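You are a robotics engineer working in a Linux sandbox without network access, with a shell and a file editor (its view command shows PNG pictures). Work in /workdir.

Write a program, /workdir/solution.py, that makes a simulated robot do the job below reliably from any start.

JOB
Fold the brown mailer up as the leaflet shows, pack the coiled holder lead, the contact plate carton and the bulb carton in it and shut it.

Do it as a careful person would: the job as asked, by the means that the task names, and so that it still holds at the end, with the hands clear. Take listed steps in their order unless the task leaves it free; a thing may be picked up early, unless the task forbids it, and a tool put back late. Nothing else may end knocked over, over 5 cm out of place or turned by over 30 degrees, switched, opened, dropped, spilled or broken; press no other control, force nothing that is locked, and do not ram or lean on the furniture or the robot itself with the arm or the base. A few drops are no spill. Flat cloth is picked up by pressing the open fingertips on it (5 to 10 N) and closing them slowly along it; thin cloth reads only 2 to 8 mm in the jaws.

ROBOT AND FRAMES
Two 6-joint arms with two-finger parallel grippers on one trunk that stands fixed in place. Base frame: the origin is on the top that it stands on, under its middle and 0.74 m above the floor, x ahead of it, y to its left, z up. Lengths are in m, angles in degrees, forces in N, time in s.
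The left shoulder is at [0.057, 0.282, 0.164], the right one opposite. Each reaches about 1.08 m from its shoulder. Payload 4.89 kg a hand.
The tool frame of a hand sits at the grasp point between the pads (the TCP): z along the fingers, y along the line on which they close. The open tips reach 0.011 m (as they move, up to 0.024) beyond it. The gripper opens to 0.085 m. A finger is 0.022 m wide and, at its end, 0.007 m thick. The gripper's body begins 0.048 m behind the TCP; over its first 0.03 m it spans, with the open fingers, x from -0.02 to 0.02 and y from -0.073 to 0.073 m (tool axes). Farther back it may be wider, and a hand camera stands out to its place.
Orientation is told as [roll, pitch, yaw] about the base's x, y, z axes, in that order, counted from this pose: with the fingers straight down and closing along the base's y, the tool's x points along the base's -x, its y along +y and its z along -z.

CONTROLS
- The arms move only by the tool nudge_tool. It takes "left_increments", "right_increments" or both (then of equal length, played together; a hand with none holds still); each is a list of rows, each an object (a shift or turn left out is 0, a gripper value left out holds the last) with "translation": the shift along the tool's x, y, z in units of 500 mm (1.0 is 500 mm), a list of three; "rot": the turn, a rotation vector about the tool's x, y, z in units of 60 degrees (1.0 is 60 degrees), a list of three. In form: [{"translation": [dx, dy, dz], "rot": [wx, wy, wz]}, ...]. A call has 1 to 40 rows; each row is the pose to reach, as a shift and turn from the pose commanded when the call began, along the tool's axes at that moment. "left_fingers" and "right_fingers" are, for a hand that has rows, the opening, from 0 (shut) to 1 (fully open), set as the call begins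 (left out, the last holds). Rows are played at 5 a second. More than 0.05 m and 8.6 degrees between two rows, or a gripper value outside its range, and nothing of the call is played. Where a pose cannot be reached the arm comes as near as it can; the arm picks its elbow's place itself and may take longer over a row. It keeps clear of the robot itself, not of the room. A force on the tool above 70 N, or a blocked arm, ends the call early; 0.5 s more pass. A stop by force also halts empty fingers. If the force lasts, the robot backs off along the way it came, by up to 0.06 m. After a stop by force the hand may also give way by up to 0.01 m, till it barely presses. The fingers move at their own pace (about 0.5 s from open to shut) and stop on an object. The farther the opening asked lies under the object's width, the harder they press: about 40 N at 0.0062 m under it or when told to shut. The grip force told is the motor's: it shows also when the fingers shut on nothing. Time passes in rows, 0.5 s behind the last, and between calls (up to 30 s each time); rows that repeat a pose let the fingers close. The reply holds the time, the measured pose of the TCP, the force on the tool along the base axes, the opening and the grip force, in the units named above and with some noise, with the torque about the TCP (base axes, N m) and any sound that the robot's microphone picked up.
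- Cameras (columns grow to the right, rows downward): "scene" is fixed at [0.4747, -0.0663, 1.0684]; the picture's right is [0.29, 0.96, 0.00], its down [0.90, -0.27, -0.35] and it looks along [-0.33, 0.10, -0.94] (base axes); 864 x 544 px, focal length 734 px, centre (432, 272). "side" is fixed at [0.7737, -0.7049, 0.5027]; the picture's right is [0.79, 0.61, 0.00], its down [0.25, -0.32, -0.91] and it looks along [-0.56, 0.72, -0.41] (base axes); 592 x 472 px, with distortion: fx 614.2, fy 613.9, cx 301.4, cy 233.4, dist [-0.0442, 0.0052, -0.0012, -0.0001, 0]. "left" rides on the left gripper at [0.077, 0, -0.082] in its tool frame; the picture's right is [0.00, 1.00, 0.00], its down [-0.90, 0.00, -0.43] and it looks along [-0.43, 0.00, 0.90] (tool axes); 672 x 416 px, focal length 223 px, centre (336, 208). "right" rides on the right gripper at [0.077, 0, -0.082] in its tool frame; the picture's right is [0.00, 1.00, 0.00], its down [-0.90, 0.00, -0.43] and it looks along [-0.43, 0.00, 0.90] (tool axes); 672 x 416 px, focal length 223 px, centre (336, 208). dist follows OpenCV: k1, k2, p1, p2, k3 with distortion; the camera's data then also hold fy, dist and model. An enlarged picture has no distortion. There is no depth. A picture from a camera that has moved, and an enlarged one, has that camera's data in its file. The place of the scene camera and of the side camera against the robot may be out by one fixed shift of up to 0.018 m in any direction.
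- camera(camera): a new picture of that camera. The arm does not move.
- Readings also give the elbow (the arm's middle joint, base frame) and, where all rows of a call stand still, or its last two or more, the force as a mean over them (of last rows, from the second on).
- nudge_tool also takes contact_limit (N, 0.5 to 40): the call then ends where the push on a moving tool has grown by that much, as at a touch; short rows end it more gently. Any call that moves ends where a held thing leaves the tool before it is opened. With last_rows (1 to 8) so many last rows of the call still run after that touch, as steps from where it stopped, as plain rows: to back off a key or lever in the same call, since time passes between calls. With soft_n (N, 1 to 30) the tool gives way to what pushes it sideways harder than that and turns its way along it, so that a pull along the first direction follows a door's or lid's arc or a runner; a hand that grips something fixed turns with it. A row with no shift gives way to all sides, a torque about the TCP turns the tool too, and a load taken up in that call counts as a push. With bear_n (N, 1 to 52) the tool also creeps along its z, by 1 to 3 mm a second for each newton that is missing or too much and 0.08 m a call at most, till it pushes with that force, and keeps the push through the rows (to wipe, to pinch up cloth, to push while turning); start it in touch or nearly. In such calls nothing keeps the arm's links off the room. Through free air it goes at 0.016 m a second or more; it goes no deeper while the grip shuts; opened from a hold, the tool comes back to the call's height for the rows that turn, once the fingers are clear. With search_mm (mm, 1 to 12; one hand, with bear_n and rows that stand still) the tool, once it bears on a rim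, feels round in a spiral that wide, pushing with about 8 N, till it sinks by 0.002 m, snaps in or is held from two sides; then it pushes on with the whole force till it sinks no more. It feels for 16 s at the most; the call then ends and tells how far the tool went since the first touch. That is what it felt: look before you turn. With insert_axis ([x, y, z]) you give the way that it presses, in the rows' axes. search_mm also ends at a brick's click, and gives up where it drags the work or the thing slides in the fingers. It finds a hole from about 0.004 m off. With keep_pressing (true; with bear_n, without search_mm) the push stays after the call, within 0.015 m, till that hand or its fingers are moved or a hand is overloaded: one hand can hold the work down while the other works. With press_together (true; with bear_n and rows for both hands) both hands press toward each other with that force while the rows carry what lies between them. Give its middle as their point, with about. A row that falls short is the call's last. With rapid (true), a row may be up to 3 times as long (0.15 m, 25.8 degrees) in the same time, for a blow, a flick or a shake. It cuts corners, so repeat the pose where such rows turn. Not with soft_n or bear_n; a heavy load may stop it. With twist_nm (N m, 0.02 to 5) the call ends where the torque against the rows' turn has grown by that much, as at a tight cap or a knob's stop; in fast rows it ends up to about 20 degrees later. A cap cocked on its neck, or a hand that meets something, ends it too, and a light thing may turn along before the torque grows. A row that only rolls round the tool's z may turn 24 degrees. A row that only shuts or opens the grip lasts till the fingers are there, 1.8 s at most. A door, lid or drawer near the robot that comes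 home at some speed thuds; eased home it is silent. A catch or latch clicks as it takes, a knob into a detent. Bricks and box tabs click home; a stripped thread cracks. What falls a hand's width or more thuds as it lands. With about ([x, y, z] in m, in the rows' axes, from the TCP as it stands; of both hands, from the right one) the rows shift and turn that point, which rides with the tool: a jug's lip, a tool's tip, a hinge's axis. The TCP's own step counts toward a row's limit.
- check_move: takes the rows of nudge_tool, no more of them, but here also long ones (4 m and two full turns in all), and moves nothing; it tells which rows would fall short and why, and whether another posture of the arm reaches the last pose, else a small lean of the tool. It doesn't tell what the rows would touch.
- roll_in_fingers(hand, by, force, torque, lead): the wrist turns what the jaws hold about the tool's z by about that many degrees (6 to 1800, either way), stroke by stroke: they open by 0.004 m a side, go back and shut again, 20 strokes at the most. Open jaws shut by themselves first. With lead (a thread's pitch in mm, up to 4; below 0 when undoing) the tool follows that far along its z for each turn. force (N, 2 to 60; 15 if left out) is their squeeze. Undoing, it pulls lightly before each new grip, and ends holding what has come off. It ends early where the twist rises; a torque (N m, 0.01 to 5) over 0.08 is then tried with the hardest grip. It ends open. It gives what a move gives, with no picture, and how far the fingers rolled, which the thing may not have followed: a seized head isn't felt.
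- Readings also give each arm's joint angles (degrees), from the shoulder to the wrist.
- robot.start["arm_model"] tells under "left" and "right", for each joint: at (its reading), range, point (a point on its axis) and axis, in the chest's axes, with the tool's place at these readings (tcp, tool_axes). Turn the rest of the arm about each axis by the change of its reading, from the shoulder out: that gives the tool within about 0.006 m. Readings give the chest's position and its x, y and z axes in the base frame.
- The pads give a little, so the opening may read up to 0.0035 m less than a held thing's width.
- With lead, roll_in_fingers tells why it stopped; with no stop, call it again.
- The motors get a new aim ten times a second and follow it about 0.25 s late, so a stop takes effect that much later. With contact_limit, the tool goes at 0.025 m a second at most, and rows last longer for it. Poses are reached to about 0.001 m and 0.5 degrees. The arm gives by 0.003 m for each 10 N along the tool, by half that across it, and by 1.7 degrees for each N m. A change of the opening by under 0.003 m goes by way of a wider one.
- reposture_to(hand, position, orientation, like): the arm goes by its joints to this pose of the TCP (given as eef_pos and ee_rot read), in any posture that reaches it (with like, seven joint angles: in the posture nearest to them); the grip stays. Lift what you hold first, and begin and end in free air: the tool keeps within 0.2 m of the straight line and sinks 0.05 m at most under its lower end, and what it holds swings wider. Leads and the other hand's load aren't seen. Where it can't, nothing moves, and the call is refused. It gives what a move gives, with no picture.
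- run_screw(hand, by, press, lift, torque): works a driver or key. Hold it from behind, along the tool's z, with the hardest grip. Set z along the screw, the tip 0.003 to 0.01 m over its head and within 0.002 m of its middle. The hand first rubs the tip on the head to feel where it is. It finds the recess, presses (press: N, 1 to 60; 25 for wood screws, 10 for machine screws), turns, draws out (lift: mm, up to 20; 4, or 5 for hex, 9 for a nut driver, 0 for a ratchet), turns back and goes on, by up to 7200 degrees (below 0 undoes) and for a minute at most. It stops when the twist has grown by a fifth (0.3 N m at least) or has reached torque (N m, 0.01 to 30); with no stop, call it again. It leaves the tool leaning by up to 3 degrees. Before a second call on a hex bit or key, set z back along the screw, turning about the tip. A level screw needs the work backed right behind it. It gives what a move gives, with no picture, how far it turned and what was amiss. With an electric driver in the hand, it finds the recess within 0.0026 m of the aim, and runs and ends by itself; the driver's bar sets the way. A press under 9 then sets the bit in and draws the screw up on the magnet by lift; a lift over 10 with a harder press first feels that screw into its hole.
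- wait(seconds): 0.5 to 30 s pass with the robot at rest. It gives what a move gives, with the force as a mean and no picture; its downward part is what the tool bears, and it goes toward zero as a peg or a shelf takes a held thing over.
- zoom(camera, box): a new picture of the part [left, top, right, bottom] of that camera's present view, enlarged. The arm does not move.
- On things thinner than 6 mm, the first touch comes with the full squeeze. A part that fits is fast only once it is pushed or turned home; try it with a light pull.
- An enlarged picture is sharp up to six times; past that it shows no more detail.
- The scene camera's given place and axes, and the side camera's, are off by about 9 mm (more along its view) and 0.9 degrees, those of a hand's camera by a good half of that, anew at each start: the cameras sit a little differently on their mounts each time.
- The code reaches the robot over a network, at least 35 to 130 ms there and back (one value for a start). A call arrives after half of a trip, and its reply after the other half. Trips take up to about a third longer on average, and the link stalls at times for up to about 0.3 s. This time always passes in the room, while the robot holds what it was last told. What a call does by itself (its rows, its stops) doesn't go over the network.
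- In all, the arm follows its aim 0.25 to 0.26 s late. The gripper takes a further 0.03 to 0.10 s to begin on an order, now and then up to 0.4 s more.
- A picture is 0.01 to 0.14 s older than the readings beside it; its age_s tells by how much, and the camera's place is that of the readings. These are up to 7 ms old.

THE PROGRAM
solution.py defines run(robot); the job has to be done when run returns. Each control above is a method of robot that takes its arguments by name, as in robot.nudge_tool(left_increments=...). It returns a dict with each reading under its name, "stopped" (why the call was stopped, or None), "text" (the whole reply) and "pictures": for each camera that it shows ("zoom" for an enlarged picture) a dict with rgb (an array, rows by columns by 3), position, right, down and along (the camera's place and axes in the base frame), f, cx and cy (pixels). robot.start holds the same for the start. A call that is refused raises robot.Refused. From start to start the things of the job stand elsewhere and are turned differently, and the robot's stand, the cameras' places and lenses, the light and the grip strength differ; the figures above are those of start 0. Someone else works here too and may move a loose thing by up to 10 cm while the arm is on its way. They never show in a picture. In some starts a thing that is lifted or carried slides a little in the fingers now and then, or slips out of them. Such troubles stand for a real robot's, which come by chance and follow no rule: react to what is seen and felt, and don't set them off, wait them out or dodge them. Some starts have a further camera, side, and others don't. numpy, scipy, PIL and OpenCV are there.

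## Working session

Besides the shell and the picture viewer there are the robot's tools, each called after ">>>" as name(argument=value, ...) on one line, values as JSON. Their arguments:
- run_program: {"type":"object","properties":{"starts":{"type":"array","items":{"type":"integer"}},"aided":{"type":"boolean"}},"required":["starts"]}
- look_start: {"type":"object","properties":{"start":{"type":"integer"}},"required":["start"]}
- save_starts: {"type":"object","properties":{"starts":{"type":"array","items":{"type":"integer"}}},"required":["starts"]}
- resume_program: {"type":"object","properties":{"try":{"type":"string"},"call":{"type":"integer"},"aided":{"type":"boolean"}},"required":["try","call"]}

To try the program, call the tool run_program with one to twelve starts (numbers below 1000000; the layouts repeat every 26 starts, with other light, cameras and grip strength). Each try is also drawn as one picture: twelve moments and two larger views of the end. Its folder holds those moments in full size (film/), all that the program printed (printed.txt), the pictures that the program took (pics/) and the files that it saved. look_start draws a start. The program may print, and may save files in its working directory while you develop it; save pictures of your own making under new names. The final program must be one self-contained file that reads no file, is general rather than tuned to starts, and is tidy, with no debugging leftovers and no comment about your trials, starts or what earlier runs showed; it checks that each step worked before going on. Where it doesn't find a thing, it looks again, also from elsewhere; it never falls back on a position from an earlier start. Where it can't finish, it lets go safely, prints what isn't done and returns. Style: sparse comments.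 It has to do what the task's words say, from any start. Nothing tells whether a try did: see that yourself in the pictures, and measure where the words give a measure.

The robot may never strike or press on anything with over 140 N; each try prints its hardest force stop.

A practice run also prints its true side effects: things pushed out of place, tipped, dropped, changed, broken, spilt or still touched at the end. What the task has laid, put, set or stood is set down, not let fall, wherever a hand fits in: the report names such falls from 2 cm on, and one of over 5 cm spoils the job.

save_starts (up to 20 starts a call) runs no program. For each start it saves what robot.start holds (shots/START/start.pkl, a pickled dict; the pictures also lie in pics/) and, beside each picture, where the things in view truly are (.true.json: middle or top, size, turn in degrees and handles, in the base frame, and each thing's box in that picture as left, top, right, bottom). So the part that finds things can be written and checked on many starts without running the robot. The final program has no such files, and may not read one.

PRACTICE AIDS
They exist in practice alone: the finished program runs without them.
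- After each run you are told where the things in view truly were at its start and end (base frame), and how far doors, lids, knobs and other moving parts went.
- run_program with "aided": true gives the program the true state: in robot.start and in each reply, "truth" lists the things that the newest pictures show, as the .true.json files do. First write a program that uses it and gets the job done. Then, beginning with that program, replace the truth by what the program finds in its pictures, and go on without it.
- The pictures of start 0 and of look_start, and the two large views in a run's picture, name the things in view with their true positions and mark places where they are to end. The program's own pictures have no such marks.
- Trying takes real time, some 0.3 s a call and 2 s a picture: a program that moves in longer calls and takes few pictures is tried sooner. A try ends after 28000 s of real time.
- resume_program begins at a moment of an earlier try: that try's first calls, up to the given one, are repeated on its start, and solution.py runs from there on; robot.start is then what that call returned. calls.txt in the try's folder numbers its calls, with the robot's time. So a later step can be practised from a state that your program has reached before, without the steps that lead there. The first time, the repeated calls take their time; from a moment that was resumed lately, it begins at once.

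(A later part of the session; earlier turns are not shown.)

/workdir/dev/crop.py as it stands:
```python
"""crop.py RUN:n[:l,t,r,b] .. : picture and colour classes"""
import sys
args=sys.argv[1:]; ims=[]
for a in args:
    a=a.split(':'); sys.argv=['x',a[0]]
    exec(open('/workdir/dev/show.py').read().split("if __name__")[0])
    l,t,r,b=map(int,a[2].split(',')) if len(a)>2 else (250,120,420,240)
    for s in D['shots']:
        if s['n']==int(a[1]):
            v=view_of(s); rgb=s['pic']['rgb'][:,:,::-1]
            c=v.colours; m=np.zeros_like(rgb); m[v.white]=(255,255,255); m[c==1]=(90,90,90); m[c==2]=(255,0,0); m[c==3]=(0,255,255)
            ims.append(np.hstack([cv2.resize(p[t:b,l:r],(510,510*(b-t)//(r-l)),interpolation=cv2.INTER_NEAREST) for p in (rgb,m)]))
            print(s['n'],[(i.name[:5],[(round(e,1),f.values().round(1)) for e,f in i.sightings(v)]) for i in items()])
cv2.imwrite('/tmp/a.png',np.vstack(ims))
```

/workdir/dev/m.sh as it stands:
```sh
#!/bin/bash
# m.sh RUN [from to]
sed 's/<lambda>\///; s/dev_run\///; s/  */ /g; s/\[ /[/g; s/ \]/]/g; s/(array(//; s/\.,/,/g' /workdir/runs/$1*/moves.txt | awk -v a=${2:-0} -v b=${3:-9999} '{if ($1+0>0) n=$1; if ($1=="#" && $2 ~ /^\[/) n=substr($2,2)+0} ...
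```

>>> run_program(starts=[31215,32178,33141,34104,35067,36030,36993,37956,38919,39882,40845], aided=true)

```text
start 31215: the program ran to its end; ended at 756 s after 420 calls; force stops 0; side effects: none; picture: runs/079_start31215/film.png
truly, at the start (base frame, m): brown mailer middle [0.156, -0.044, 0.002], turned 91.0 degrees; coiled holder lead middle [0.052, -0.224, 0.009], turned -12.0 degrees; brown mailer inside top [0.152, -0.044, 0.003], turned 91.0 degrees; contact plate carton middle [0.056, 0.295, 0.01], turned -37.0 degrees; bulb carton middle [0.212, 0.228, 0.014], turned 180.0 degrees; brown mailer left front ear middle [0.236, -0.145, 0.002], turned to -0.0 degrees (shut 90.0, open 0.0); brown mailer front wall middle [0.234, -0.042, 0.002], turned to 0.0 degrees (shut 90.0, open 0.0)
truly, at the end (base frame, m): brown mailer right wall top middle [0.22, 0.081, 0.056], turned to 92.1 degrees (shut 90.0, open 0.0); brown mailer left wall top middle [0.222, -0.079, 0.056], turned to 92.5 degrees (shut 90.0, open 0.0); brown mailer right outer wall middle [0.22, 0.085, 0.029], turned to 89.5 degrees (shut 90.0, open 0.0); brown mailer left outer wall middle [0.222, -0.082, 0.029], turned to 89.5 degrees (shut 90.0, open 0.0); brown mailer right inner wall middle [0.22, 0.078, 0.03], turned to 87.2 degrees (shut 90.0, open 0.0); brown mailer left inner wall middle [0.222, -0.075, 0.03], turned to 86.8 degrees (shut 90.0, open 0.0); brown mailer right lid wing middle [0.22, 0.072, 0.034], turned to 92.3 degrees (shut 90.0, open 0.0); brown mailer left lid wing middle [0.221, -0.07, 0.035], turned to 93.2 degrees (shut 90.0, open 0.0); brown mailer front wall middle [0.273, 0.002, 0.029], turned to 89.0 degrees (shut 90.0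, open 0.0); brown mailer lid middle [0.221, 0.001, 0.054], turned to 91.1 degrees (shut 90.0, open 0.0); brown mailer back wall middle [0.17, 0.001, 0.029], turned to 91.4 degrees (shut 90.0, open 0.0); red banded flat plug middle [0.235, -0.595, 0.008], turned 90.0 degrees
truly, parts that move: brown mailer left front ear turns from 90 (shut) to 0 (open) degrees: -0 at the start, -14.9 to 169.1 on the way, 89.5 at the end; brown mailer front wall turns from 90 (shut) to 0 (open) degrees: 0 at the start, 0 to 143.6 on the way, 89 at the end; brown mailer left inner wall turns from 90 (shut) to 0 (open) degrees: -0 at the start, -0.2 to 108.7 on the way, 86.8 at the end; brown mailer left wall top turns from 90 (shut) to 0 (open) degrees: -0 at the start, -0.5 to 94.7 on the way, 92.5 at the end; brown mailer left outer wall turns from 90 (shut) to 0 (open) degrees: -0 at the start, -2 to 90.9 on the way, 89.5 at the end; brown mailer left back ear turns from 90 (shut) to 0 (open) degrees: 0 at the start, -8 to 160.3 on the way, 89.4 at the end; brown mailer right front ear turns from 90 (shut) to 0 (open) degrees: -0 at the start, -14.9 to 172 on the way, 89.5 at the end; brown mailer back wall turns from 90 (shut) to 0 (open) degrees: -0 at the start, -0.1 to 140.9 on the way, 91.4 at the end
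DONE 416

start 32178: the program ran to its end; ended at 222 s after 136 calls; force stops 0; side effects: none; picture: runs/079_start32178/film.png
truly, at the start (base frame, m): brown mailer middle [0.157, -0.097, 0.002], turned 67.0 degrees; coiled holder lead middle [0.29, -0.326, 0.009], turned -149.0 degrees; brown mailer inside top [0.154, -0.095, 0.003], turned 67.0 degrees; contact plate carton middle [0.094, 0.285, 0.01], turned -87.0 degrees; bulb carton middle [0.112, 0.203, 0.014], turned -55.0 degrees; brown mailer right inner wall middle [0.225, 0.061, 0.002], turned to -0.0 degrees (shut 90.0, open 0.0)
truly, at the end (base frame, m): brown mailer middle [0.157, -0.097, 0.002], turned 67.0 degrees; coiled holder lead middle [0.29, -0.326, 0.009], turned -149.0 degrees; brown mailer inside top [0.154, -0.095, 0.003], turned 67.0 degrees; contact plate carton middle [0.094, 0.285, 0.01], turned -87.0 degrees; bulb carton middle [0.112, 0.203, 0.014], turned -55.0 degrees; brown mailer left front ear middle [0.189, -0.221, 0.002], turned to -0.0 degrees (shut 90.0, open 0.0); brown mailer front wall middle [0.23, -0.128, 0.002], turned to 0.0 degrees (shut 90.0, open 0.0); brown mailer right inner wall middle [0.225, 0.061, 0.002], turned to -0.0 degrees (shut 90.0, open 0.0); brown mailer left outer wall middle [0.114, -0.199, 0.002], turned to -0.0 degrees (shut 90.0, open 0.0); brown mailer right front ear middle [0.269, -0.033, 0.002], turned to -0.0 degrees (shut 90.0, open 0.0); brown mailer left wall top middle [0.102, -0.227, 0.002], turned to -0.0 degrees (shut 90.0, open 0.0); brown mailer left inner wall middle [0.09, -0.255, 0.002], turned to -0.0 degrees (shut 90.0, open 0.0); brown mailer right wall top middle [0.213, 0.034, 0.002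], turned to -0.0 degrees (shut 90.0, open 0.0); brown mailer right outer wall middle [0.201, 0.005, 0.002], turned to -0.0 degrees (shut 90.0, open 0.0); brown mailer left back ear middle [0.046, -0.16, 0.002], turned to 0.0 degrees (shut 90.0, open 0.0); brown mailer right back ear middle [0.126, 0.028, 0.002], turned to 0.0 degrees (shut 90.0, open 0.0)
truly, parts that move: brown mailer right inner wall turns from 90 (shut) to 0 (open) degrees: -0 at the start, -0 to -0 on the way, -0 at the end; brown mailer left front ear turns from 90 (shut) to 0 (open) degrees: -0 at the start, -0 to -0 on the way, -0 at the end; brown mailer front wall turns from 90 (shut) to 0 (open) degrees: 0 at the start, 0 to 0 on the way, 0 at the end; brown mailer right front ear turns from 90 (shut) to 0 (open) degrees: -0 at the start, -0 to -0 on the way, -0 at the end; brown mailer left outer wall turns from 90 (shut) to 0 (open) degrees: -0 at the start, -0 to -0 on the way, -0 at the end; brown mailer left wall top turns from 90 (shut) to 0 (open) degrees: -0 at the start, -0 to -0 on the way, -0 at the end; brown mailer left inner wall turns from 90 (shut) to 0 (open) degrees: -0 at the start, -0 to -0 on the way, -0 at the end; brown mailer right outer wall turns from 90 (shut) to 0 (open) degrees: -0 at the start, -0 to -0 on the way, -0 at the end
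TROUBLE 0 call 38 survey:707/find:711
Trying to find the mailer and the things: the coiled holder lead is not found.
TROUBLE 0 call 82 survey:707/find:711
Trying to find the mailer and the things: the coiled holder lead is not found.
TROUBLE 0 call 126 survey:707/find:711
Trying to find the mailer and the things: the coiled holder lead is not found.
GAVE UP 0

start 33141: the program ran to its end; ended at 730 s after 411 calls; force stops 0; side effects: none; picture: runs/079_start33141/film.png
truly, at the start (base frame, m): brown mailer middle [0.236, 0.009, 0.002], turned 81.0 degrees; coiled holder lead middle [0.071, -0.294, 0.009], turned -32.0 degrees; brown mailer inside top [0.233, 0.009, 0.003], turned 81.0 degrees; contact plate carton middle [-0.006, 0.239, 0.01], turned -70.0 degrees; bulb carton middle [0.228, 0.289, 0.014], turned 49.0 degrees; brown mailer left front ear middle [0.297, -0.105, 0.002], turned to -0.0 degrees (shut 90.0, open 0.0); brown mailer front wall middle [0.314, -0.004, 0.002], turned to 0.0 degrees (shut 90.0, open 0.0); brown mailer right inner wall middle [0.263, 0.178, 0.002], turned to -0.0 degrees (shut 90.0, open 0.0); brown mailer right wall top middle [0.259, 0.149, 0.002], turned to -0.0 degrees (shut 90.0, open 0.0); brown mailer right front ear middle [0.329, 0.098, 0.002], turned to -0.0 degrees (shut 90.0, open 0.0); brown mailer right outer wall middle [0.254, 0.118, 0.002], turned to -0.0 degrees (shut 90.0, open 0.0); brown mailer left outer wall middle [0.219, -0.101, 0.002], turned to -0.0 degrees (shut 90.0, open 0.0); brown mailer left wall top middle [0.214, -0.132, 0.002], turned to -0.0 degrees (shut 90.0, open 0.0); brown mailer left inner wall middle [0.21, -0.161, 0.002], turned to -0.0 degrees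 (shut 90.0, open 0.0); brown mailer right back ear middle [0.176, 0.122, 0.002], turned to 0.0 degrees (shut 90.0, open 0.0)
truly, at the end (base frame, m): brown mailer right wall top middle [0.271, 0.081, 0.056], turned to 93.2 degrees (shut 90.0, open 0.0); brown mailer left wall top middle [0.272, -0.079, 0.057], turned to 90.3 degrees (shut 90.0, open 0.0); brown mailer right outer wall middle [0.271, 0.085, 0.029], turned to 89.5 degrees (shut 90.0, open 0.0); brown mailer left outer wall middle [0.272, -0.082, 0.029], turned to 89.5 degrees (shut 90.0, open 0.0); brown mailer right inner wall middle [0.271, 0.078, 0.029], turned to 86.1 degrees (shut 90.0, open 0.0); brown mailer left inner wall middle [0.272, -0.075, 0.03], turned to 88.9 degrees (shut 90.0, open 0.0); brown mailer right lid wing middle [0.27, 0.072, 0.035], turned to 92.8 degrees (shut 90.0, open 0.0); brown mailer left lid wing middle [0.271, -0.07, 0.035], turned to 92.6 degrees (shut 90.0, open 0.0); brown mailer front wall middle [0.323, 0.002, 0.029], turned to 89.4 degrees (shut 90.0, open 0.0); brown mailer tuck flap middle [0.32, 0.001, 0.028], turned to 88.1 degrees (shut 90.0, open 0.0); brown mailer lid middle [0.271, 0.001, 0.054], turned to 91.4 degrees (shut 90.0, open 0.0); brown mailer back wall middle [0.221, 0.001, 0.029], turned to 91.0 degrees (shut 90.0, open 0.0)
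truly, parts that move: brown mailer left front ear turns from 90 (shut) to 0 (open) degrees: -0 at the start, -14.7 to 170.2 on the way, 89.8 at the end; brown mailer front wall turns from 90 (shut) to 0 (open) degrees: 0 at the start, 0 to 143.5 on the way, 89.4 at the end; brown mailer right inner wall turns from 90 (shut) to 0 (open) degrees: -0 at the start, -0 to 101.3 on the way, 86.1 at the end; brown mailer right wall top turns from 90 (shut) to 0 (open) degrees: -0 at the start, -0 to 98.6 on the way, 93.2 at the end; brown mailer right front ear turns from 90 (shut) to 0 (open) degrees: -0 at the start, -14.7 to 172 on the way, 89.5 at the end; brown mailer right outer wall turns from 90 (shut) to 0 (open) degrees: -0 at the start, -0 to 90.8 on the way, 89.5 at the end; brown mailer left outer wall turns from 90 (shut) to 0 (open) degrees: -0 at the start, -2.1 to 90.9 on the way, 89.5 at the end; brown mailer left wall top turns from 90 (shut) to 0 (open) degrees: -0 at the start, -0 to 94 on the way, 90.3 at the end
DONE 407

start 34104: the program ran to its end; ended at 829 s after 482 calls; force stops 0; side effects: none; picture: runs/079_start34104/film.png
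truly, at the start (base frame, m): brown mailer middle [0.15, 0.033, 0.002], turned 121.0 degrees; coiled holder lead middle [0.054, -0.284, 0.009], turned -71.0 degrees; brown mailer inside top [0.147, 0.031, 0.003], turned 121.0 degrees; contact plate carton middle [0.028, 0.292, 0.01], turned -122.0 degrees; bulb carton middle [0.224, 0.384, 0.014], turned -107.0 degrees; brown mailer left front ear middle [0.269, -0.016, 0.002], turned to -0.0 degrees (shut 90.0, open 0.0); brown mailer front wall middle [0.218, 0.073, 0.002], turned to 0.0 degrees (shut 90.0, open 0.0); brown mailer left wall top middle [0.222, -0.089, 0.002], turned to -0.0 degrees (shut 90.0, open 0.0); brown mailer left outer wall middle [0.206, -0.063, 0.002], turned to -0.0 degrees (shut 90.0, open 0.0); brown mailer left inner wall middle [0.237, -0.115, 0.002], turned to -0.0 degrees (shut 90.0, open 0.0); brown mailer right front ear middle [0.165, 0.16, 0.002], turned to -0.0 degrees (shut 90.0, open 0.0)
truly, at the end (base frame, m): brown mailer middle [0.221, 0.003, 0.002], turned 91.0 degrees; brown mailer right wall top middle [0.22, 0.083, 0.056], turned to 93.1 degrees (shut 90.0, open 0.0); brown mailer left wall top middle [0.223, -0.078, 0.056], turned to 92.2 degrees (shut 90.0, open 0.0); brown mailer right outer wall middle [0.219, 0.086, 0.029], turned to 89.5 degrees (shut 90.0, open 0.0); brown mailer left outer wall middle [0.223, -0.081, 0.029], turned to 89.5 degrees (shut 90.0, open 0.0); brown mailer right inner wall middle [0.22, 0.079, 0.029], turned to 86.1 degrees (shut 90.0, open 0.0); brown mailer right lid wing middle [0.218, 0.074, 0.035], turned to 92.2 degrees (shut 90.0, open 0.0); brown mailer left inner wall middle [0.223, -0.074, 0.03], turned to 87.1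 degrees (shut 90.0, open 0.0); brown mailer left lid wing middle [0.221, -0.068, 0.035], turned to 94.2 degrees (shut 90.0, open 0.0); brown mailer front wall middle [0.273, 0.004, 0.029], turned to 90.7 degrees (shut 90.0, open 0.0); brown mailer tuck flap middle [0.27, 0.004, 0.029], turned to 87.1 degrees (shut 90.0, open 0.0); brown mailer lid middle [0.22, 0.003, 0.055], turned to 92.3 degrees (shut 90.0, open 0.0); brown mailer back wall middle [0.17, 0.001, 0.029], turned to 89.8 degrees (shut 90.0, open 0.0); red banded flat plug middle [0.235, -0.595, 0.008], turned 90.0 degrees
truly, parts that move: brown mailer left front ear turns from 90 (shut) to 0 (open) degrees: -0 at the start, -14.7 to 170.3 on the way, 90 at the end; brown mailer front wall turns from 90 (shut) to 0 (open) degrees: 0 at the start, 0 to 143.5 on the way, 90.7 at the end; brown mailer left wall top turns from 90 (shut) to 0 (open) degrees: -0 at the start, -0.2 to 94.9 on the way, 92.2 at the end; brown mailer left outer wall turns from 90 (shut) to 0 (open) degrees: -0 at the start, -2.5 to 90.9 on the way, 89.5 at the end; brown mailer left inner wall turns from 90 (shut) to 0 (open) degrees: -0 at the start, -0 to 109.6 on the way, 87.1 at the end; brown mailer right front ear turns from 90 (shut) to 0 (open) degrees: -0 at the start, -14.7 to 172 on the way, 89.5 at the end; brown mailer left back ear turns from 90 (shut) to 0 (open) degrees: 0 at the start, -8.6 to 159.5 on the way, 89.8 at the end; brown mailer left lid wing turns from 90 (shut) to 0 (open) degrees: 0 at the start, -0.5 to 168.6 on the way, 94.2 at the end
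DONE 478

start 35067: the program ran to its end; ended at 730 s after 393 calls; force stops 0; side effects: none; picture: runs/079_start35067/film.png
truly, at the start (base frame, m): brown mailer middle [0.154, -0.021, 0.002], turned 98.0 degrees; coiled holder lead middle [0.28, -0.42, 0.009], turned 103.0 degrees; brown mailer inside top [0.15, -0.022, 0.003], turned 98.0 degrees; contact plate carton middle [0.186, 0.32, 0.01], turned -48.0 degrees; bulb carton middle [0.148, 0.235, 0.014], turned -94.0 degrees
truly, at the end (base frame, m): brown mailer middle [0.273, 0.004, 0.002], turned 89.0 degrees; brown mailer right wall top middle [0.275, 0.085, 0.057], turned to 90.6 degrees (shut 90.0, open 0.0); brown mailer left wall top middle [0.271, -0.076, 0.057], turned to 90.2 degrees (shut 90.0, open 0.0); brown mailer right outer wall middle [0.275, 0.088, 0.029], turned to 89.5 degrees (shut 90.0, open 0.0); brown mailer right inner wall middle [0.275, 0.081, 0.03], turned to 88.7 degrees (shut 90.0, open 0.0); brown mailer right lid wing middle [0.275, 0.075, 0.036], turned to 93.0 degrees (shut 90.0, open 0.0); brown mailer left outer wall middle [0.271, -0.079, 0.029], turned to 89.5 degrees (shut 90.0, open 0.0); brown mailer left inner wall middle [0.271, -0.072, 0.03], turned to 89.0 degrees (shut 90.0, open 0.0); brown mailer left lid wing middle [0.271, -0.066, 0.036], turned to 93.4 degrees (shut 90.0, open 0.0); brown mailer lid middle [0.273, 0.004, 0.055], turned to 89.9 degrees (shut 90.0, open 0.0); brown mailer tuck flap middle [0.322, 0.003, 0.03], turned to 89.7 degrees (shut 90.0, open 0.0); brown mailer front wall middle [0.325, 0.003, 0.029], turned to 89.0 degrees (shut 90.0, open 0.0); brown mailer back wall middle [0.222, 0.006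, 0.029], turned to 91.4 degrees (shut 90.0, open 0.0)
truly, parts that move: brown mailer left front ear turns from 90 (shut) to 0 (open) degrees: -0 at the start, -13.9 to 172 on the way, 90 at the end; brown mailer left inner wall turns from 90 (shut) to 0 (open) degrees: -0 at the start, -0 to 109 on the way, 89 at the end; brown mailer left wall top turns from 90 (shut) to 0 (open) degrees: -0 at the start, -0.2 to 93.6 on the way, 90.2 at the end; brown mailer left outer wall turns from 90 (shut) to 0 (open) degrees: -0 at the start, -2.3 to 90.9 on the way, 89.5 at the end; brown mailer front wall turns from 90 (shut) to 0 (open) degrees: 0 at the start, 0 to 143.1 on the way, 89 at the end; brown mailer left back ear turns from 90 (shut) to 0 (open) degrees: 0 at the start, -7.2 to 159.8 on the way, 90 at the end; brown mailer back wall turns from 90 (shut) to 0 (open) degrees: -0 at the start, -0.1 to 140.1 on the way, 91.4 at the end; brown mailer left lid wing turns from 90 (shut) to 0 (open) degrees: 0 at the start, -9.5 to 171.4 on the way, 93.4 at the end
DONE 389

start 36030: the program ran to its end; ended at 715 s after 408 calls; force stops 0; side effects: none; picture: runs/079_start36030/film.png
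truly, at the start (base frame, m): brown mailer middle [0.15, 0.029, 0.002], turned 104.0 degrees; coiled holder lead middle [0.234, -0.251, 0.009], turned -91.0 degrees; brown mailer inside top [0.146, 0.028, 0.003], turned 104.0 degrees; contact plate carton middle [0.033, 0.265, 0.01], turned -37.0 degrees; bulb carton middle [0.227, 0.288, 0.014], turned 102.0 degrees; brown mailer left front ear middle [0.25, -0.052, 0.002], turned to -0.0 degrees (shut 90.0, open 0.0)
truly, at the end (base frame, m): brown mailer left wall top middle [0.273, -0.08, 0.057], turned to 89.2 degrees (shut 90.0, open 0.0); brown mailer right wall top middle [0.27, 0.081, 0.056], turned to 92.7 degrees (shut 90.0, open 0.0); brown mailer left outer wall middle [0.273, -0.083, 0.029], turned to 89.5 degrees (shut 90.0, open 0.0); brown mailer right outer wall middle [0.27, 0.084, 0.029], turned to 89.5 degrees (shut 90.0, open 0.0); brown mailer left inner wall middle [0.273, -0.076, 0.03], turned to 90.1 degrees (shut 90.0, open 0.0); brown mailer right inner wall middle [0.27, 0.077, 0.03], turned to 86.6 degrees (shut 90.0, open 0.0); brown mailer left lid wing middle [0.272, -0.071, 0.035], turned to 93.1 degrees (shut 90.0, open 0.0); brown mailer right lid wing middle [0.269, 0.071, 0.035], turned to 92.6 degrees (shut 90.0, open 0.0); brown mailer front wall middle [0.323, 0.001, 0.029], turned to 89.3 degrees (shut 90.0, open 0.0); brown mailer tuck flap middle [0.32, 0.001, 0.028], turned to 88.2 degrees (shut 90.0, open 0.0); brown mailer lid middle [0.271, 0.0, 0.054], turned to 91.3 degrees (shut 90.0, open 0.0); brown mailer back wall middle [0.221, -0.001, 0.029], turned to 91.1 degrees (shut 90.0, open 0.0); red banded flat plug middle [0.285, -0.645, 0.008], turned 90.0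 degrees
truly, parts that move: brown mailer left front ear turns from 90 (shut) to 0 (open) degrees: -0 at the start, -13.6 to 172 on the way, 89.6 at the end; brown mailer left inner wall turns from 90 (shut) to 0 (open) degrees: -0 at the start, -0 to 112.3 on the way, 90.1 at the end; brown mailer left wall top turns from 90 (shut) to 0 (open) degrees: -0 at the start, -0 to 92.3 on the way, 89.2 at the end; brown mailer left outer wall turns from 90 (shut) to 0 (open) degrees: -0 at the start, -2.4 to 91 on the way, 89.5 at the end; brown mailer left back ear turns from 90 (shut) to 0 (open) degrees: 0 at the start, -6.1 to 160.6 on the way, 89.5 at the end; brown mailer front wall turns from 90 (shut) to 0 (open) degrees: 0 at the start, 0 to 142.9 on the way, 89.3 at the end; brown mailer left lid wing turns from 90 (shut) to 0 (open) degrees: 0 at the start, -9.8 to 172 on the way, 93.1 at the end; brown mailer back wall turns from 90 (shut) to 0 (open) degrees: -0 at the start, -0 to 139.4 on the way, 91.1 at the end
DONE 404

start 36993: the program ran to its end; ended at 702 s after 385 calls; force stops 0; side effects: none; picture: runs/079_start36993/film.png
truly, at the start (base frame, m): brown mailer middle [0.221, 0.004, 0.002], turned 120.0 degrees; coiled holder lead middle [0.213, -0.301, 0.009], turned -172.0 degrees; brown mailer inside top [0.217, 0.002, 0.003], turned 120.0 degrees; contact plate carton middle [0.169, 0.25, 0.01], turned 167.0 degrees; bulb carton middle [0.069, 0.242, 0.014], turned 91.0 degrees; brown mailer left front ear middle [0.34, -0.045, 0.002], turned to -0.0 degrees (shut 90.0, open 0.0); brown mailer left inner wall middle [0.308, -0.144, 0.002], turned to -0.0 degrees (shut 90.0, open 0.0); brown mailer left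 wall top middle [0.293, -0.118, 0.002], turned to -0.0 degrees (shut 90.0, open 0.0); brown mailer left outer wall middle [0.277, -0.092, 0.002], turned to -0.0 degrees (shut 90.0, open 0.0); brown mailer front wall middle [0.289, 0.044, 0.002], turned to 0.0 degrees (shut 90.0, open 0.0); brown mailer left back ear middle [0.206, -0.124, 0.002], turned to 0.0 degrees (shut 90.0, open 0.0); brown mailer right front ear middle [0.236, 0.131, 0.002], turned to -0.0 degrees (shut 90.0, open 0.0)
truly, at the end (base frame, m): brown mailer middle [0.268, 0.001, 0.002], turned 91.0 degrees; brown mailer right wall top middle [0.267, 0.081, 0.057], turned to 90.7 degrees (shut 90.0, open 0.0); brown mailer left wall top middle [0.269, -0.079, 0.057], turned to 89.8 degrees (shut 90.0, open 0.0); brown mailer right outer wall middle [0.267, 0.085, 0.029], turned to 89.5 degrees (shut 90.0, open 0.0); brown mailer left outer wall middle [0.269, -0.083, 0.029], turned to 89.5 degrees (shut 90.0, open 0.0); brown mailer right inner wall middle [0.267, 0.077, 0.03], turned to 88.6 degrees (shut 90.0, open 0.0); brown mailer right lid wing middle [0.267, 0.072, 0.035], turned to 92.2 degrees (shut 90.0, open 0.0); brown mailer left inner wall middle [0.269, -0.075, 0.03], turned to 89.4 degrees (shut 90.0, open 0.0); brown mailer left lid wing middle [0.268, -0.07, 0.035], turned to 92.1 degrees (shut 90.0, open 0.0); brown mailer front wall middle [0.32, 0.002, 0.029], turned to 89.0 degrees (shut 90.0, open 0.0); brown mailer tuck flap middle [0.317, 0.002, 0.029], turned to 88.7 degrees (shut 90.0, open 0.0); brown mailer lid middle [0.268, 0.001, 0.055], turned to 90.8 degrees (shut 90.0, open 0.0); brown mailer back wall middle [0.217, 0.0, 0.029], turned to 91.4 degrees (shut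 90.0, open 0.0); red banded flat plug middle [0.285, -0.645, 0.008], turned 90.0 degrees
truly, parts that move: brown mailer left front ear turns from 90 (shut) to 0 (open) degrees: -0 at the start, -14.5 to 171.7 on the way, 90 at the end; brown mailer left inner wall turns from 90 (shut) to 0 (open) degrees: -0 at the start, -0 to 109.7 on the way, 89.4 at the end; brown mailer left wall top turns from 90 (shut) to 0 (open) degrees: -0 at the start, -0 to 92.8 on the way, 89.8 at the end; brown mailer left outer wall turns from 90 (shut) to 0 (open) degrees: -0 at the start, -2.4 to 90.9 on the way, 89.5 at the end; brown mailer front wall turns from 90 (shut) to 0 (open) degrees: 0 at the start, 0 to 143.4 on the way, 89 at the end; brown mailer left back ear turns from 90 (shut) to 0 (open) degrees: 0 at the start, -6.5 to 159.8 on the way, 90 at the end; brown mailer right front ear turns from 90 (shut) to 0 (open) degrees: -0 at the start, -14.5 to 171.6 on the way, 89.5 at the end; brown mailer left lid wing turns from 90 (shut) to 0 (open) degrees: 0 at the start, -8.9 to 169.2 on the way, 92.1 at the end
DONE 381

start 37956: the program ran to its end; ended at 730 s after 401 calls; force stops 0; side effects: none; picture: runs/079_start37956/film.png
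truly, at the start (base frame, m): brown mailer middle [0.201, -0.084, 0.002], turned 101.0 degrees; coiled holder lead middle [0.125, -0.301, 0.009], turned 155.0 degrees; brown mailer inside top [0.197, -0.085, 0.003], turned 101.0 degrees; contact plate carton middle [0.227, 0.169, 0.01], turned -138.0 degrees; bulb carton middle [0.234, 0.3, 0.014], turned 88.0 degrees; brown mailer left front ear middle [0.296, -0.17, 0.002], turned to -0.0 degrees (shut 90.0, open 0.0)
truly, at the end (base frame, m): brown mailer middle [0.273, 0.0, 0.002], turned 89.0 degrees; brown mailer right wall top middle [0.274, 0.08, 0.056], turned to 92.4 degrees (shut 90.0, open 0.0); brown mailer left wall top middle [0.272, -0.08, 0.057], turned to 90.2 degrees (shut 90.0, open 0.0); brown mailer right outer wall middle [0.274, 0.084, 0.029], turned to 89.5 degrees (shut 90.0, open 0.0); brown mailer left outer wall middle [0.272, -0.083, 0.029], turned to 89.5 degrees (shut 90.0, open 0.0); brown mailer right inner wall middle [0.274, 0.077, 0.03], turned to 86.9 degrees (shut 90.0, open 0.0); brown mailer left inner wall middle [0.272, -0.076, 0.03], turned to 89.1 degrees (shut 90.0, open 0.0); brown mailer right lid wing middle [0.273, 0.071, 0.035], turned to 93.4 degrees (shut 90.0, open 0.0); brown mailer left lid wing middle [0.272, -0.07, 0.035], turned to 94.0 degrees (shut 90.0, open 0.0); brown mailer lid middle [0.273, 0.0, 0.055], turned to 90.6 degrees (shut 90.0, open 0.0); brown mailer front wall middle [0.325, 0.0, 0.029], turned to 89.0 degrees (shut 90.0, open 0.0); brown mailer tuck flap middle [0.322, 0.0, 0.029], turned to 89.0 degrees (shut 90.0, open 0.0); brown mailer back wall middle [0.222, 0.001, 0.029], turned to 91.4 degrees (shut 90.0, open 0.0); red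 banded flat plug middle [0.285, -0.645, 0.008], turned 90.0 degrees
truly, parts that move: brown mailer left front ear turns from 90 (shut) to 0 (open) degrees: -0 at the start, -14.6 to 172 on the way, 90 at the end; brown mailer left inner wall turns from 90 (shut) to 0 (open) degrees: -0 at the start, -0.1 to 109.2 on the way, 89.1 at the end; brown mailer left wall top turns from 90 (shut) to 0 (open) degrees: -0 at the start, -0.4 to 94.5 on the way, 90.2 at the end; brown mailer left outer wall turns from 90 (shut) to 0 (open) degrees: -0 at the start, -2.4 to 91 on the way, 89.5 at the end; brown mailer front wall turns from 90 (shut) to 0 (open) degrees: 0 at the start, 0 to 143.4 on the way, 89 at the end; brown mailer left back ear turns from 90 (shut) to 0 (open) degrees: 0 at the start, -7.4 to 160.8 on the way, 90 at the end; brown mailer back wall turns from 90 (shut) to 0 (open) degrees: -0 at the start, -0 to 140.6 on the way, 91.4 at the end; brown mailer left lid wing turns from 90 (shut) to 0 (open) degrees: 0 at the start, -11.5 to 171.2 on the way, 94 at the end
DONE 397

start 38919: the program ran to its end; ended at 733 s after 408 calls; force stops 0; side effects: none; picture: runs/079_start38919/film.png
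truly, at the start (base frame, m): brown mailer middle [0.159, 0.049, 0.002], turned 103.0 degrees; coiled holder lead middle [0.208, -0.242, 0.009], turned -147.0 degrees; brown mailer inside top [0.155, 0.048, 0.003], turned 103.0 degrees; contact plate carton middle [0.257, 0.25, 0.01], turned -169.0 degrees; bulb carton middle [0.291, 0.165, 0.014], turned 73.0 degrees; brown mailer left front ear middle [0.258, -0.032, 0.002], turned to -0.0 degrees (shut 90.0, open 0.0)
truly, at the end (base frame, m): brown mailer middle [0.273, 0.005, 0.002], turned 91.0 degrees; brown mailer right wall top middle [0.272, 0.085, 0.057], turned to 91.0 degrees (shut 90.0, open 0.0); brown mailer left wall top middle [0.274, -0.076, 0.057], turned to 88.7 degrees (shut 90.0, open 0.0); brown mailer right outer wall middle [0.272, 0.088, 0.029], turned to 89.5 degrees (shut 90.0, open 0.0); brown mailer right inner wall middle [0.272, 0.081, 0.03], turned to 88.3 degrees (shut 90.0, open 0.0); brown mailer left outer wall middle [0.274, -0.079, 0.029], turned to 89.5 degrees (shut 90.0, open 0.0); brown mailer right lid wing middle [0.271, 0.076, 0.034], turned to 92.9 degrees (shut 90.0, open 0.0); brown mailer left inner wall middle [0.274, -0.072, 0.03], turned to 90.5 degrees (shut 90.0, open 0.0); brown mailer left lid wing middle [0.273, -0.066, 0.034], turned to 92.5 degrees (shut 90.0, open 0.0); brown mailer front wall middle [0.325, 0.005, 0.029], turned to 89.0 degrees (shut 90.0, open 0.0); brown mailer tuck flap middle [0.322, 0.005, 0.028], turned to 88.4 degrees (shut 90.0, open 0.0); brown mailer lid middle [0.273, 0.005, 0.054], turned to 91.2 degrees (shut 90.0, open 0.0); brown mailer back wall middle [0.222, 0.004, 0.029], turned to 91.4 degrees (shut 90.0, open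 0.0); red banded flat plug middle [0.285, -0.595, 0.008], turned 90.0 degrees; red lamp lead middle [0.135, -0.595, 0.004]
truly, parts that move: brown mailer left front ear turns from 90 (shut) to 0 (open) degrees: -0 at the start, -14.4 to 172 on the way, 89.5 at the end; brown mailer left inner wall turns from 90 (shut) to 0 (open) degrees: -0 at the start, -0.5 to 116.9 on the way, 90.5 at the end; brown mailer left wall top turns from 90 (shut) to 0 (open) degrees: -0 at the start, -1.1 to 91.8 on the way, 88.7 at the end; brown mailer left outer wall turns from 90 (shut) to 0 (open) degrees: -0 at the start, -2.4 to 91 on the way, 89.5 at the end; brown mailer left back ear turns from 90 (shut) to 0 (open) degrees: 0 at the start, -6.6 to 162.1 on the way, 89.5 at the end; brown mailer front wall turns from 90 (shut) to 0 (open) degrees: 0 at the start, 0 to 143.4 on the way, 89 at the end; brown mailer left lid wing turns from 90 (shut) to 0 (open) degrees: 0 at the start, -6.3 to 169.9 on the way, 92.5 at the end; brown mailer back wall turns from 90 (shut) to 0 (open) degrees: -0 at the start, -0 to 139.6 on the way, 91.4 at the end
DONE 404

start 39882: the program ran to its end; ended at 644 s after 362 calls; force stops 0; side effects: none; picture: runs/079_start39882/film.png
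truly, at the start (base frame, m): brown mailer middle [0.264, 0.007, 0.002], turned 84.0 degrees; coiled holder lead middle [0.217, -0.301, 0.009], turned -18.0 degrees; brown mailer inside top [0.26, 0.007, 0.003], turned 84.0 degrees; contact plate carton middle [0.139, 0.259, 0.01], turned 116.0 degrees; bulb carton middle [0.217, 0.304, 0.014], turned 92.0 degrees; brown mailer front wall middle [0.342, -0.002, 0.002], turned to 0.0 degrees (shut 90.0, open 0.0); brown mailer left front ear middle [0.33, -0.103, 0.002], turned to -0.0 degrees (shut 90.0, open 0.0); brown mailer right front ear middle [0.353, 0.1, 0.002], turned to -0.0 degrees (shut 90.0, open 0.0); brown mailer left outer wall middle [0.252, -0.103, 0.002], turned to -0.0 degrees (shut 90.0, open 0.0); brown mailer left wall top middle [0.249, -0.134, 0.002], turned to -0.0 degrees (shut 90.0, open 0.0); brown mailer left inner wall middle [0.246, -0.164, 0.002], turned to -0.0 degrees (shut 90.0, open 0.0); brown mailer right outer wall middle [0.276, 0.117, 0.002], turned to -0.0 degrees (shut 90.0, open 0.0); brown mailer right wall top middle [0.28, 0.148, 0.002], turned to -0.0 degrees (shut 90.0, open 0.0); brown mailer right inner wall middle [0.283, 0.178, 0.002], turned to -0.0 degrees (shut 90.0, open 0.0)
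truly, at the end (base frame, m): brown mailer middle [0.271, 0.002, 0.002], turned 90.0 degrees; coiled holder lead middle [0.258, -0.035, 0.012], turned -33.0 degrees; brown mailer inside top [0.267, 0.002, 0.003], turned 90.0 degrees; contact plate carton middle [0.289, 0.384, 0.01], turned 174.0 degrees; bulb carton middle [0.237, 0.309, 0.014], turned 38.0 degrees; brown mailer right wall top middle [0.271, 0.082, 0.056], turned to 92.2 degrees (shut 90.0, open 0.0); brown mailer left wall top middle [0.271, -0.078, 0.057], turned to 89.5 degrees (shut 90.0, open 0.0); brown mailer right front ear middle [0.301, 0.082, 0.028], turned to 89.4 degrees (shut 90.0, open 0.0); brown mailer right outer wall middle [0.271, 0.086, 0.029], turned to 89.5 degrees (shut 90.0, open 0.0); brown mailer right lid wing middle [0.225, 0.073, 0.109], turned to 95.1 degrees (shut 90.0, open 0.0); brown mailer left outer wall middle [0.271, -0.081, 0.029], turned to 89.5 degrees (shut 90.0, open 0.0); brown mailer right inner wall middle [0.271, 0.079, 0.03], turned to 87.1 degrees (shut 90.0, open 0.0); brown mailer left lid wing middle [0.225, -0.069, 0.109], turned to 93.2 degrees (shut 90.0, open 0.0); brown mailer left inner wall middle [0.271, -0.074, 0.03], turned to 89.7 degrees (shut 90.0, open 0.0); brown mailer right back ear middle [0.24, 0.082, 0.03], turned to 89.4 degrees (shut 90.0, open 0.0); brown mailer left back ear middle [0.239, -0.078, 0.03], turned to 89.4 degrees (shut 90.0, open 0.0)
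truly, parts that move: brown mailer front wall turns from 90 (shut) to 0 (open) degrees: 0 at the start, 0 to 143.5 on the way, 90.1 at the end; brown mailer left front ear turns from 90 (shut) to 0 (open) degrees: -0 at the start, -14.7 to 172 on the way, 89.4 at the end; brown mailer right front ear turns from 90 (shut) to 0 (open) degrees: -0 at the start, -14.7 to 168 on the way, 89.4 at the end; brown mailer left outer wall turns from 90 (shut) to 0 (open) degrees: -0 at the start, -2.4 to 91 on the way, 89.5 at the end; brown mailer left wall top turns from 90 (shut) to 0 (open) degrees: -0 at the start, -0.2 to 93.4 on the way, 89.5 at the end; brown mailer left inner wall turns from 90 (shut) to 0 (open) degrees: -0 at the start, -0 to 110.7 on the way, 89.7 at the end; brown mailer right outer wall turns from 90 (shut) to 0 (open) degrees: -0 at the start, -0 to 90.8 on the way, 89.5 at the end; brown mailer right wall top turns from 90 (shut) to 0 (open) degrees: -0 at the start, -0 to 98.6 on the way, 92.2 at the end
TROUBLE 11 call 336 pack:1296/put_in:1258/bring_out:1246
Trying to pack the contact plate carton: the contact plate carton cannot be taken where it lies.
TROUBLE 11 call 344 pack:1296/put_in:1258/bring_out:1246
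Trying to pack the contact plate carton: the contact plate carton cannot be taken where it lies.
TROUBLE 11 call 352 pack:1296/put_in:1258/bring_out:1246
Trying to pack the contact plate carton: the contact plate carton cannot be taken where it lies.
GAVE UP 11

start 40845: the program ran to its end; ended at 751 s after 413 calls; force stops 0; side effects: none; picture: runs/079_start40845/film.png
truly, at the start (base frame, m): brown mailer middle [0.216, 0.016, 0.002], turned 118.0 degrees; coiled holder lead middle [0.135, -0.259, 0.009], turned -11.0 degrees; brown mailer inside top [0.212, 0.014, 0.003], turned 118.0 degrees; contact plate carton middle [0.197, 0.331, 0.01], turned -115.0 degrees; bulb carton middle [0.11, 0.294, 0.014], turned -45.0 degrees; brown mailer left front ear middle [0.332, -0.038, 0.002], turned to -0.0 degrees (shut 90.0, open 0.0); brown mailer front wall middle [0.285, 0.053, 0.002], turned to 0.0 degrees (shut 90.0, open 0.0); brown mailer left inner wall middle [0.296, -0.136, 0.002], turned to -0.0 degrees (shut 90.0, open 0.0); brown mailer left wall top middle [0.282, -0.109, 0.002], turned to -0.0 degrees (shut 90.0, open 0.0); brown mailer left outer wall middle [0.268, -0.082, 0.002], turned to -0.0 degrees (shut 90.0, open 0.0)
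truly, at the end (base frame, m): brown mailer middle [0.27, 0.002, 0.002], turned 91.0 degrees; brown mailer right wall top middle [0.269, 0.082, 0.056], turned to 91.1 degrees (shut 90.0, open 0.0); brown mailer left wall top middle [0.27, -0.078, 0.057], turned to 88.9 degrees (shut 90.0, open 0.0); brown mailer right outer wall middle [0.269, 0.086, 0.029], turned to 89.5 degrees (shut 90.0, open 0.0); brown mailer left outer wall middle [0.27, -0.081, 0.029], turned to 89.5 degrees (shut 90.0, open 0.0); brown mailer right inner wall middle [0.269, 0.078, 0.03], turned to 88.2 degrees (shut 90.0, open 0.0); brown mailer right lid wing middle [0.268, 0.073, 0.035], turned to 93.4 degrees (shut 90.0, open 0.0); brown mailer left inner wall middle [0.27, -0.074, 0.03], turned to 90.3 degrees (shut 90.0, open 0.0); brown mailer left lid wing middle [0.27, -0.069, 0.035], turned to 93.7 degrees (shut 90.0, open 0.0); brown mailer front wall middle [0.321, 0.003, 0.029], turned to 89.0 degrees (shut 90.0, open 0.0); brown mailer tuck flap middle [0.318, 0.003, 0.029], turned to 88.7 degrees (shut 90.0, open 0.0); brown mailer lid middle [0.269, 0.002, 0.055], turned to 90.8 degrees (shut 90.0, open 0.0); brown mailer back wall middle [0.219, 0.002, 0.029], turned to 91.4 degrees (shut 90.0, open 0.0); red banded flat plug middle [0.285, -0.645, 0.008], turned 90.0 degrees
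truly, parts that move: brown mailer left front ear turns from 90 (shut) to 0 (open) degrees: -0 at the start, -13.6 to 171 on the way, 89.7 at the end; brown mailer front wall turns from 90 (shut) to 0 (open) degrees: 0 at the start, 0 to 143 on the way, 89 at the end; brown mailer left inner wall turns from 90 (shut) to 0 (open) degrees: -0 at the start, -0.4 to 115 on the way, 90.3 at the end; brown mailer left wall top turns from 90 (shut) to 0 (open) degrees: -0 at the start, -0.9 to 92.7 on the way, 88.9 at the end; brown mailer left outer wall turns from 90 (shut) to 0 (open) degrees: -0 at the start, -2.5 to 91 on the way, 89.5 at the end; brown mailer left back ear turns from 90 (shut) to 0 (open) degrees: 0 at the start, -7.1 to 163.7 on the way, 89.7 at the end; brown mailer left lid wing turns from 90 (shut) to 0 (open) degrees: 0 at the start, -10 to 168.6 on the way, 93.7 at the end; brown mailer back wall turns from 90 (shut) to 0 (open) degrees: -0 at the start, -0.1 to 140 on the way, 91.4 at the end
DONE 409
```

```bash
cd /workdir && head -12 runs/079_start32178/log.txt | cut -c1-200; python3 dev/crop.py 079_start32178:12:0,0,672,416 079_start32178:14:0,0,672,416 079_start32178:20:0,0,672,416; grep -n -v -e '  fit' -e 'true \[' -e '] fit' -e 'out \[' runs/079_start39882/log.txt | cut -c1-170 | head -60
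```

```text
== 0 find the mailer and the things at call 0
   [19] fit r8 [157.8 -95.4 -23.1] d [5.1 2.6 0.9] agree 0.89 [0.1 0.1 0. ]
        true [0.157, -0.097, 0.002] -23.0
   [19] spot coile r8 None   true (array([ 290., -326.,    9.]), -149.0)
   [20] spot coile r1 None   true (array([ 290., -326.,    9.]), -149.0)
   [29] spot coile r4 None   true (array([ 290., -326.,    9.]), -149.0)
   [38] spot coile l4 None   true (array([ 290., -326.,    9.]), -149.0)
TROUBLE 0 call 38 survey:707/find:711 the coiled holder lead is not found
   [63] fit r8 [157.7 -95.4 -23.2] d [-1.   2.3 -1.2] agree 0.89 [0.1 0.1 0. ]
        true [0.157, -0.097, 0.002] -23.0
   [63] spot coile r8 None   true (array([ 290., -326.,    9.]), -149.0)
   [64] spot coile r1 None   true (array([ 290., -326.,    9.]), -149.0)
12 [('coile', []), ('conta', []), ('bulb ', [(3.9, array([116.4, 193.3, -51. ]))])]
14 [('coile', []), ('conta', [(5.3, array([101.1, 281.4, 100.8]))]), ('bulb ', [(2.7, array([115.9, 199.3, 124.3]))])]
20 [('coile', []), ('conta', []), ('bulb ', [(2.6, array([111.6, 207.9, 126.1]))])]
1:== 0 find the mailer and the things at call 0
4:   [19] spot coile r8 [ 217.5 -299.7    0. ]   true (array([ 217., -301.,    9.]), -18.0)
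5:   [19] spot conta r8 [138.  260.2 -63.1]   true (array([139., 259.,  10.]), 116.0)
6:   [19] spot bulb  r8 [216.8 305.2 -87.8]   true (array([217., 304.,  14.]), 92.0)
7:== 1 make room for the flaps at call 19
8:   [29] spot bulb  l1 [216.6 304.5 -87.7]   true (array([217., 304.,  14.]), 92.0)
9:   [38] spot bulb  l1 [ 236.8  311.1 -142. ]   true (array([237., 309.,  14.]), 38.0)
10:   [51] spot conta l1 [137.3 256.7 -63.5]   true (array([139., 259.,  10.]), 116.0)
11:   [60] spot conta l1 [237.  409.1  -2.9]   true (array([236., 410.,  10.]), 177.0)
12:== 2 raise the front wall at call 67
19:   [100] STOP stopped in row 3 (right hand): the held thing left the tool; the commanded pose is now the
24:== 3 raise the back wall at call 113
31:== 4 fold the first pair of ears at call 127
38:== 5 close the first side wall at call 151
39:   [167] heard: click
40:== 6 fold the second pair of ears at call 179
47:== 7 close the second side wall at call 207
48:   [228] heard: click
49:== 8 bend the first wing at call 241
54:== 9 bend the second wing at call 255
63:== 10 pack the coiled holder lead at call 282
68:   [293] spot coile r1 [ 218.1 -299.2    0. ]   true (array([ 217., -301.,    9.]), -18.0)
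73:   [309] spot coile r1 [259.2 -34.4   0. ] local [-12.5 -36.5] true (array([258., -35.,  12.]), -33.0)
74:== 11 pack the contact plate carton at call 310
75:   [313] spot conta l1 [237.  408.9  -2.8]   true (array([236., 410.,  10.]), 177.0)
78:   [324] spot conta l1 None   true (array([289., 384.,  10.]), 174.0)
79:   [333] spot conta l4 [-80.7   3.3  39.5]   true (array([289., 384.,  10.]), 174.0)
80:TROUBLE 11 call 336 pack:1296/put_in:1258/bring_out:1246 the contact plate carton cannot be taken where it lies
81:TROUBLE 11 call 344 pack:1296/put_in:1258/bring_out:1246 the contact plate carton cannot be taken where it lies
82:TROUBLE 11 call 352 pack:1296/put_in:1258/bring_out:1246 the contact plate carton cannot be taken where it lies
83:END lbe=89 lfe=89 li=90 lw=93 lo=90 lt=90 rbe=89 rfe=89 ri=87 rw=95 ro=90 rt=92
```

View /tmp/a.png

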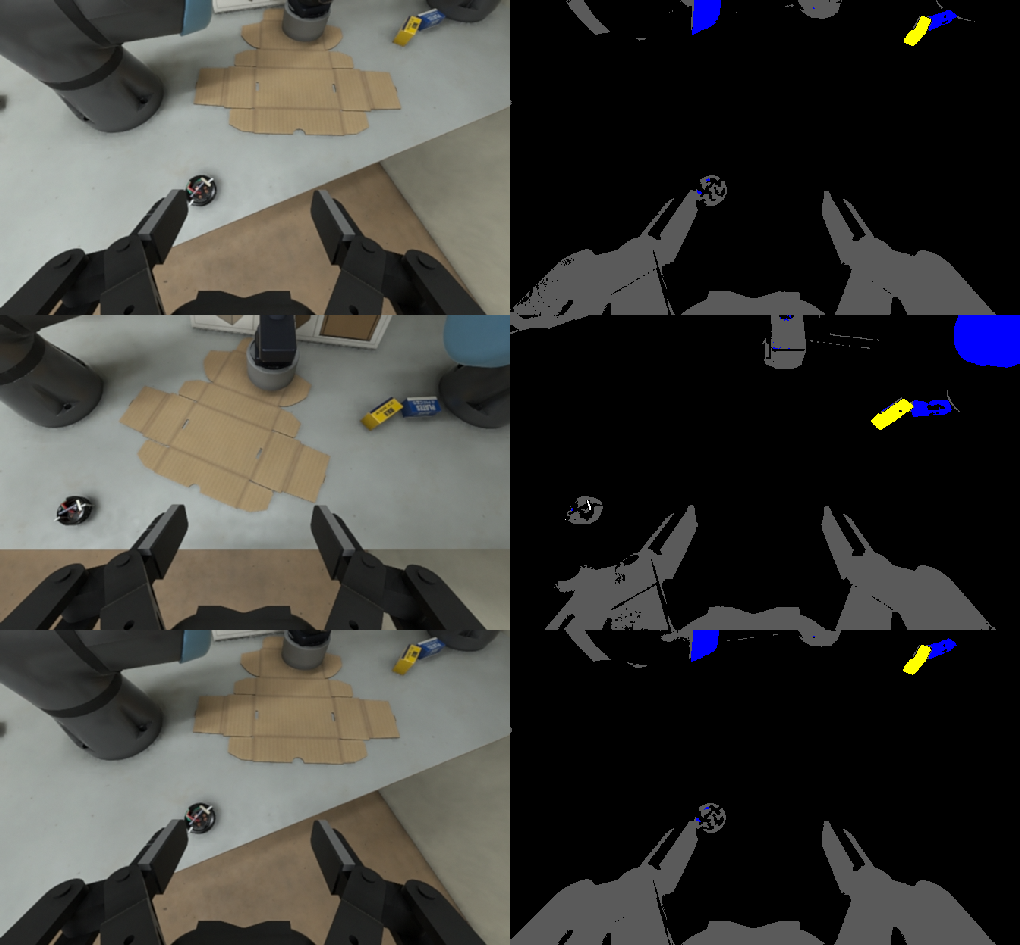

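```bash
cd /workdir && python3 dev/crop.py 079_start39882:324:0,0,672,416 079_start39882:326:0,0,672,416 079_start39882:328:0,0,672,416; dev/m.sh 079_start39882 311 326 | cut -c1-150
```

```text
324 [('coile', [(0.6, array([259.5, -35. ,   2.4]))]), ('conta', []), ('bulb ', [])]
326 [('coile', [(2.7, array([257.6, -36.7,  -4.8]))]), ('conta', []), ('bulb ', [(1.4, array([236.8, 310.3,  37.6]))])]
328 [('coile', [(1.3, array([258.2, -34.4,  -2.4]))]), ('conta', [(4.4, array([288. , 384.5, -17.8]))]), ('bulb ', [(1.9, array([237. , 311.8, 216.5]))])]
312 put_in/take l [-0.1 403.9 89.5] F[-0.3 1. -0.3] o56.2 g0
# [313] spot conta l1 [237. 408.9 -2.8] true [236, 410, 10.]), 177.0)
314 put_in/take l [-20.7 406.3 54.8] F[-0.1 0.3 0.8] o56.2 g0
315 put_in/take l [-39.9 406.8 14.1] F[0.2 -0.2 -0.2] o56.2 g0
316 put_in/take l [-41.1 407.1 9.7] F[0.4 -0.1 0.2] o25.8 g0
317 put_in/take l [-41.7 408. 9.3] F[-0.2 0.1 0.] o13.2 g0
318 put_in/take l [-21.6 404.9 51.9] F[-1. -0.3 -0.7] o13.2 g0
319 rest/rise l [-21. 403.9 83.8] F[0. -0.1 1.] o13.2 g0
320 put_in/rest l [75.3 265.7 150.7] F[0.3 -0.1 -0.2] o85.2 g0
321 put_in/look_in l [42.1 -1.8 111.1] F[-0.1 -0. 0.8] o59.9 g0
# [323] fit r2 [272.1 3.1 -0.1] d [0.4 1. 0.] agree 0.84 [0.2 0.1 0.1] front=89 back=85 lid=-4 wing+=97 wing-=93 fe-=90 be-=90 fe+=90 be+=90
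# true [0.271, 0.002, 0.002] 0.0 F=90 lt=90 lid=-4 rt=92 lw=93 rw=95 lfe=89 rfe=89 li=90 ri=87 lo=90
# [324] spot conta l1 None true [289, 384, 10.]), 174.0)
325 look_round/rest l [75.6 263.2 149.4] F[-0.1 0.3 0.1] o85.4 g0
```

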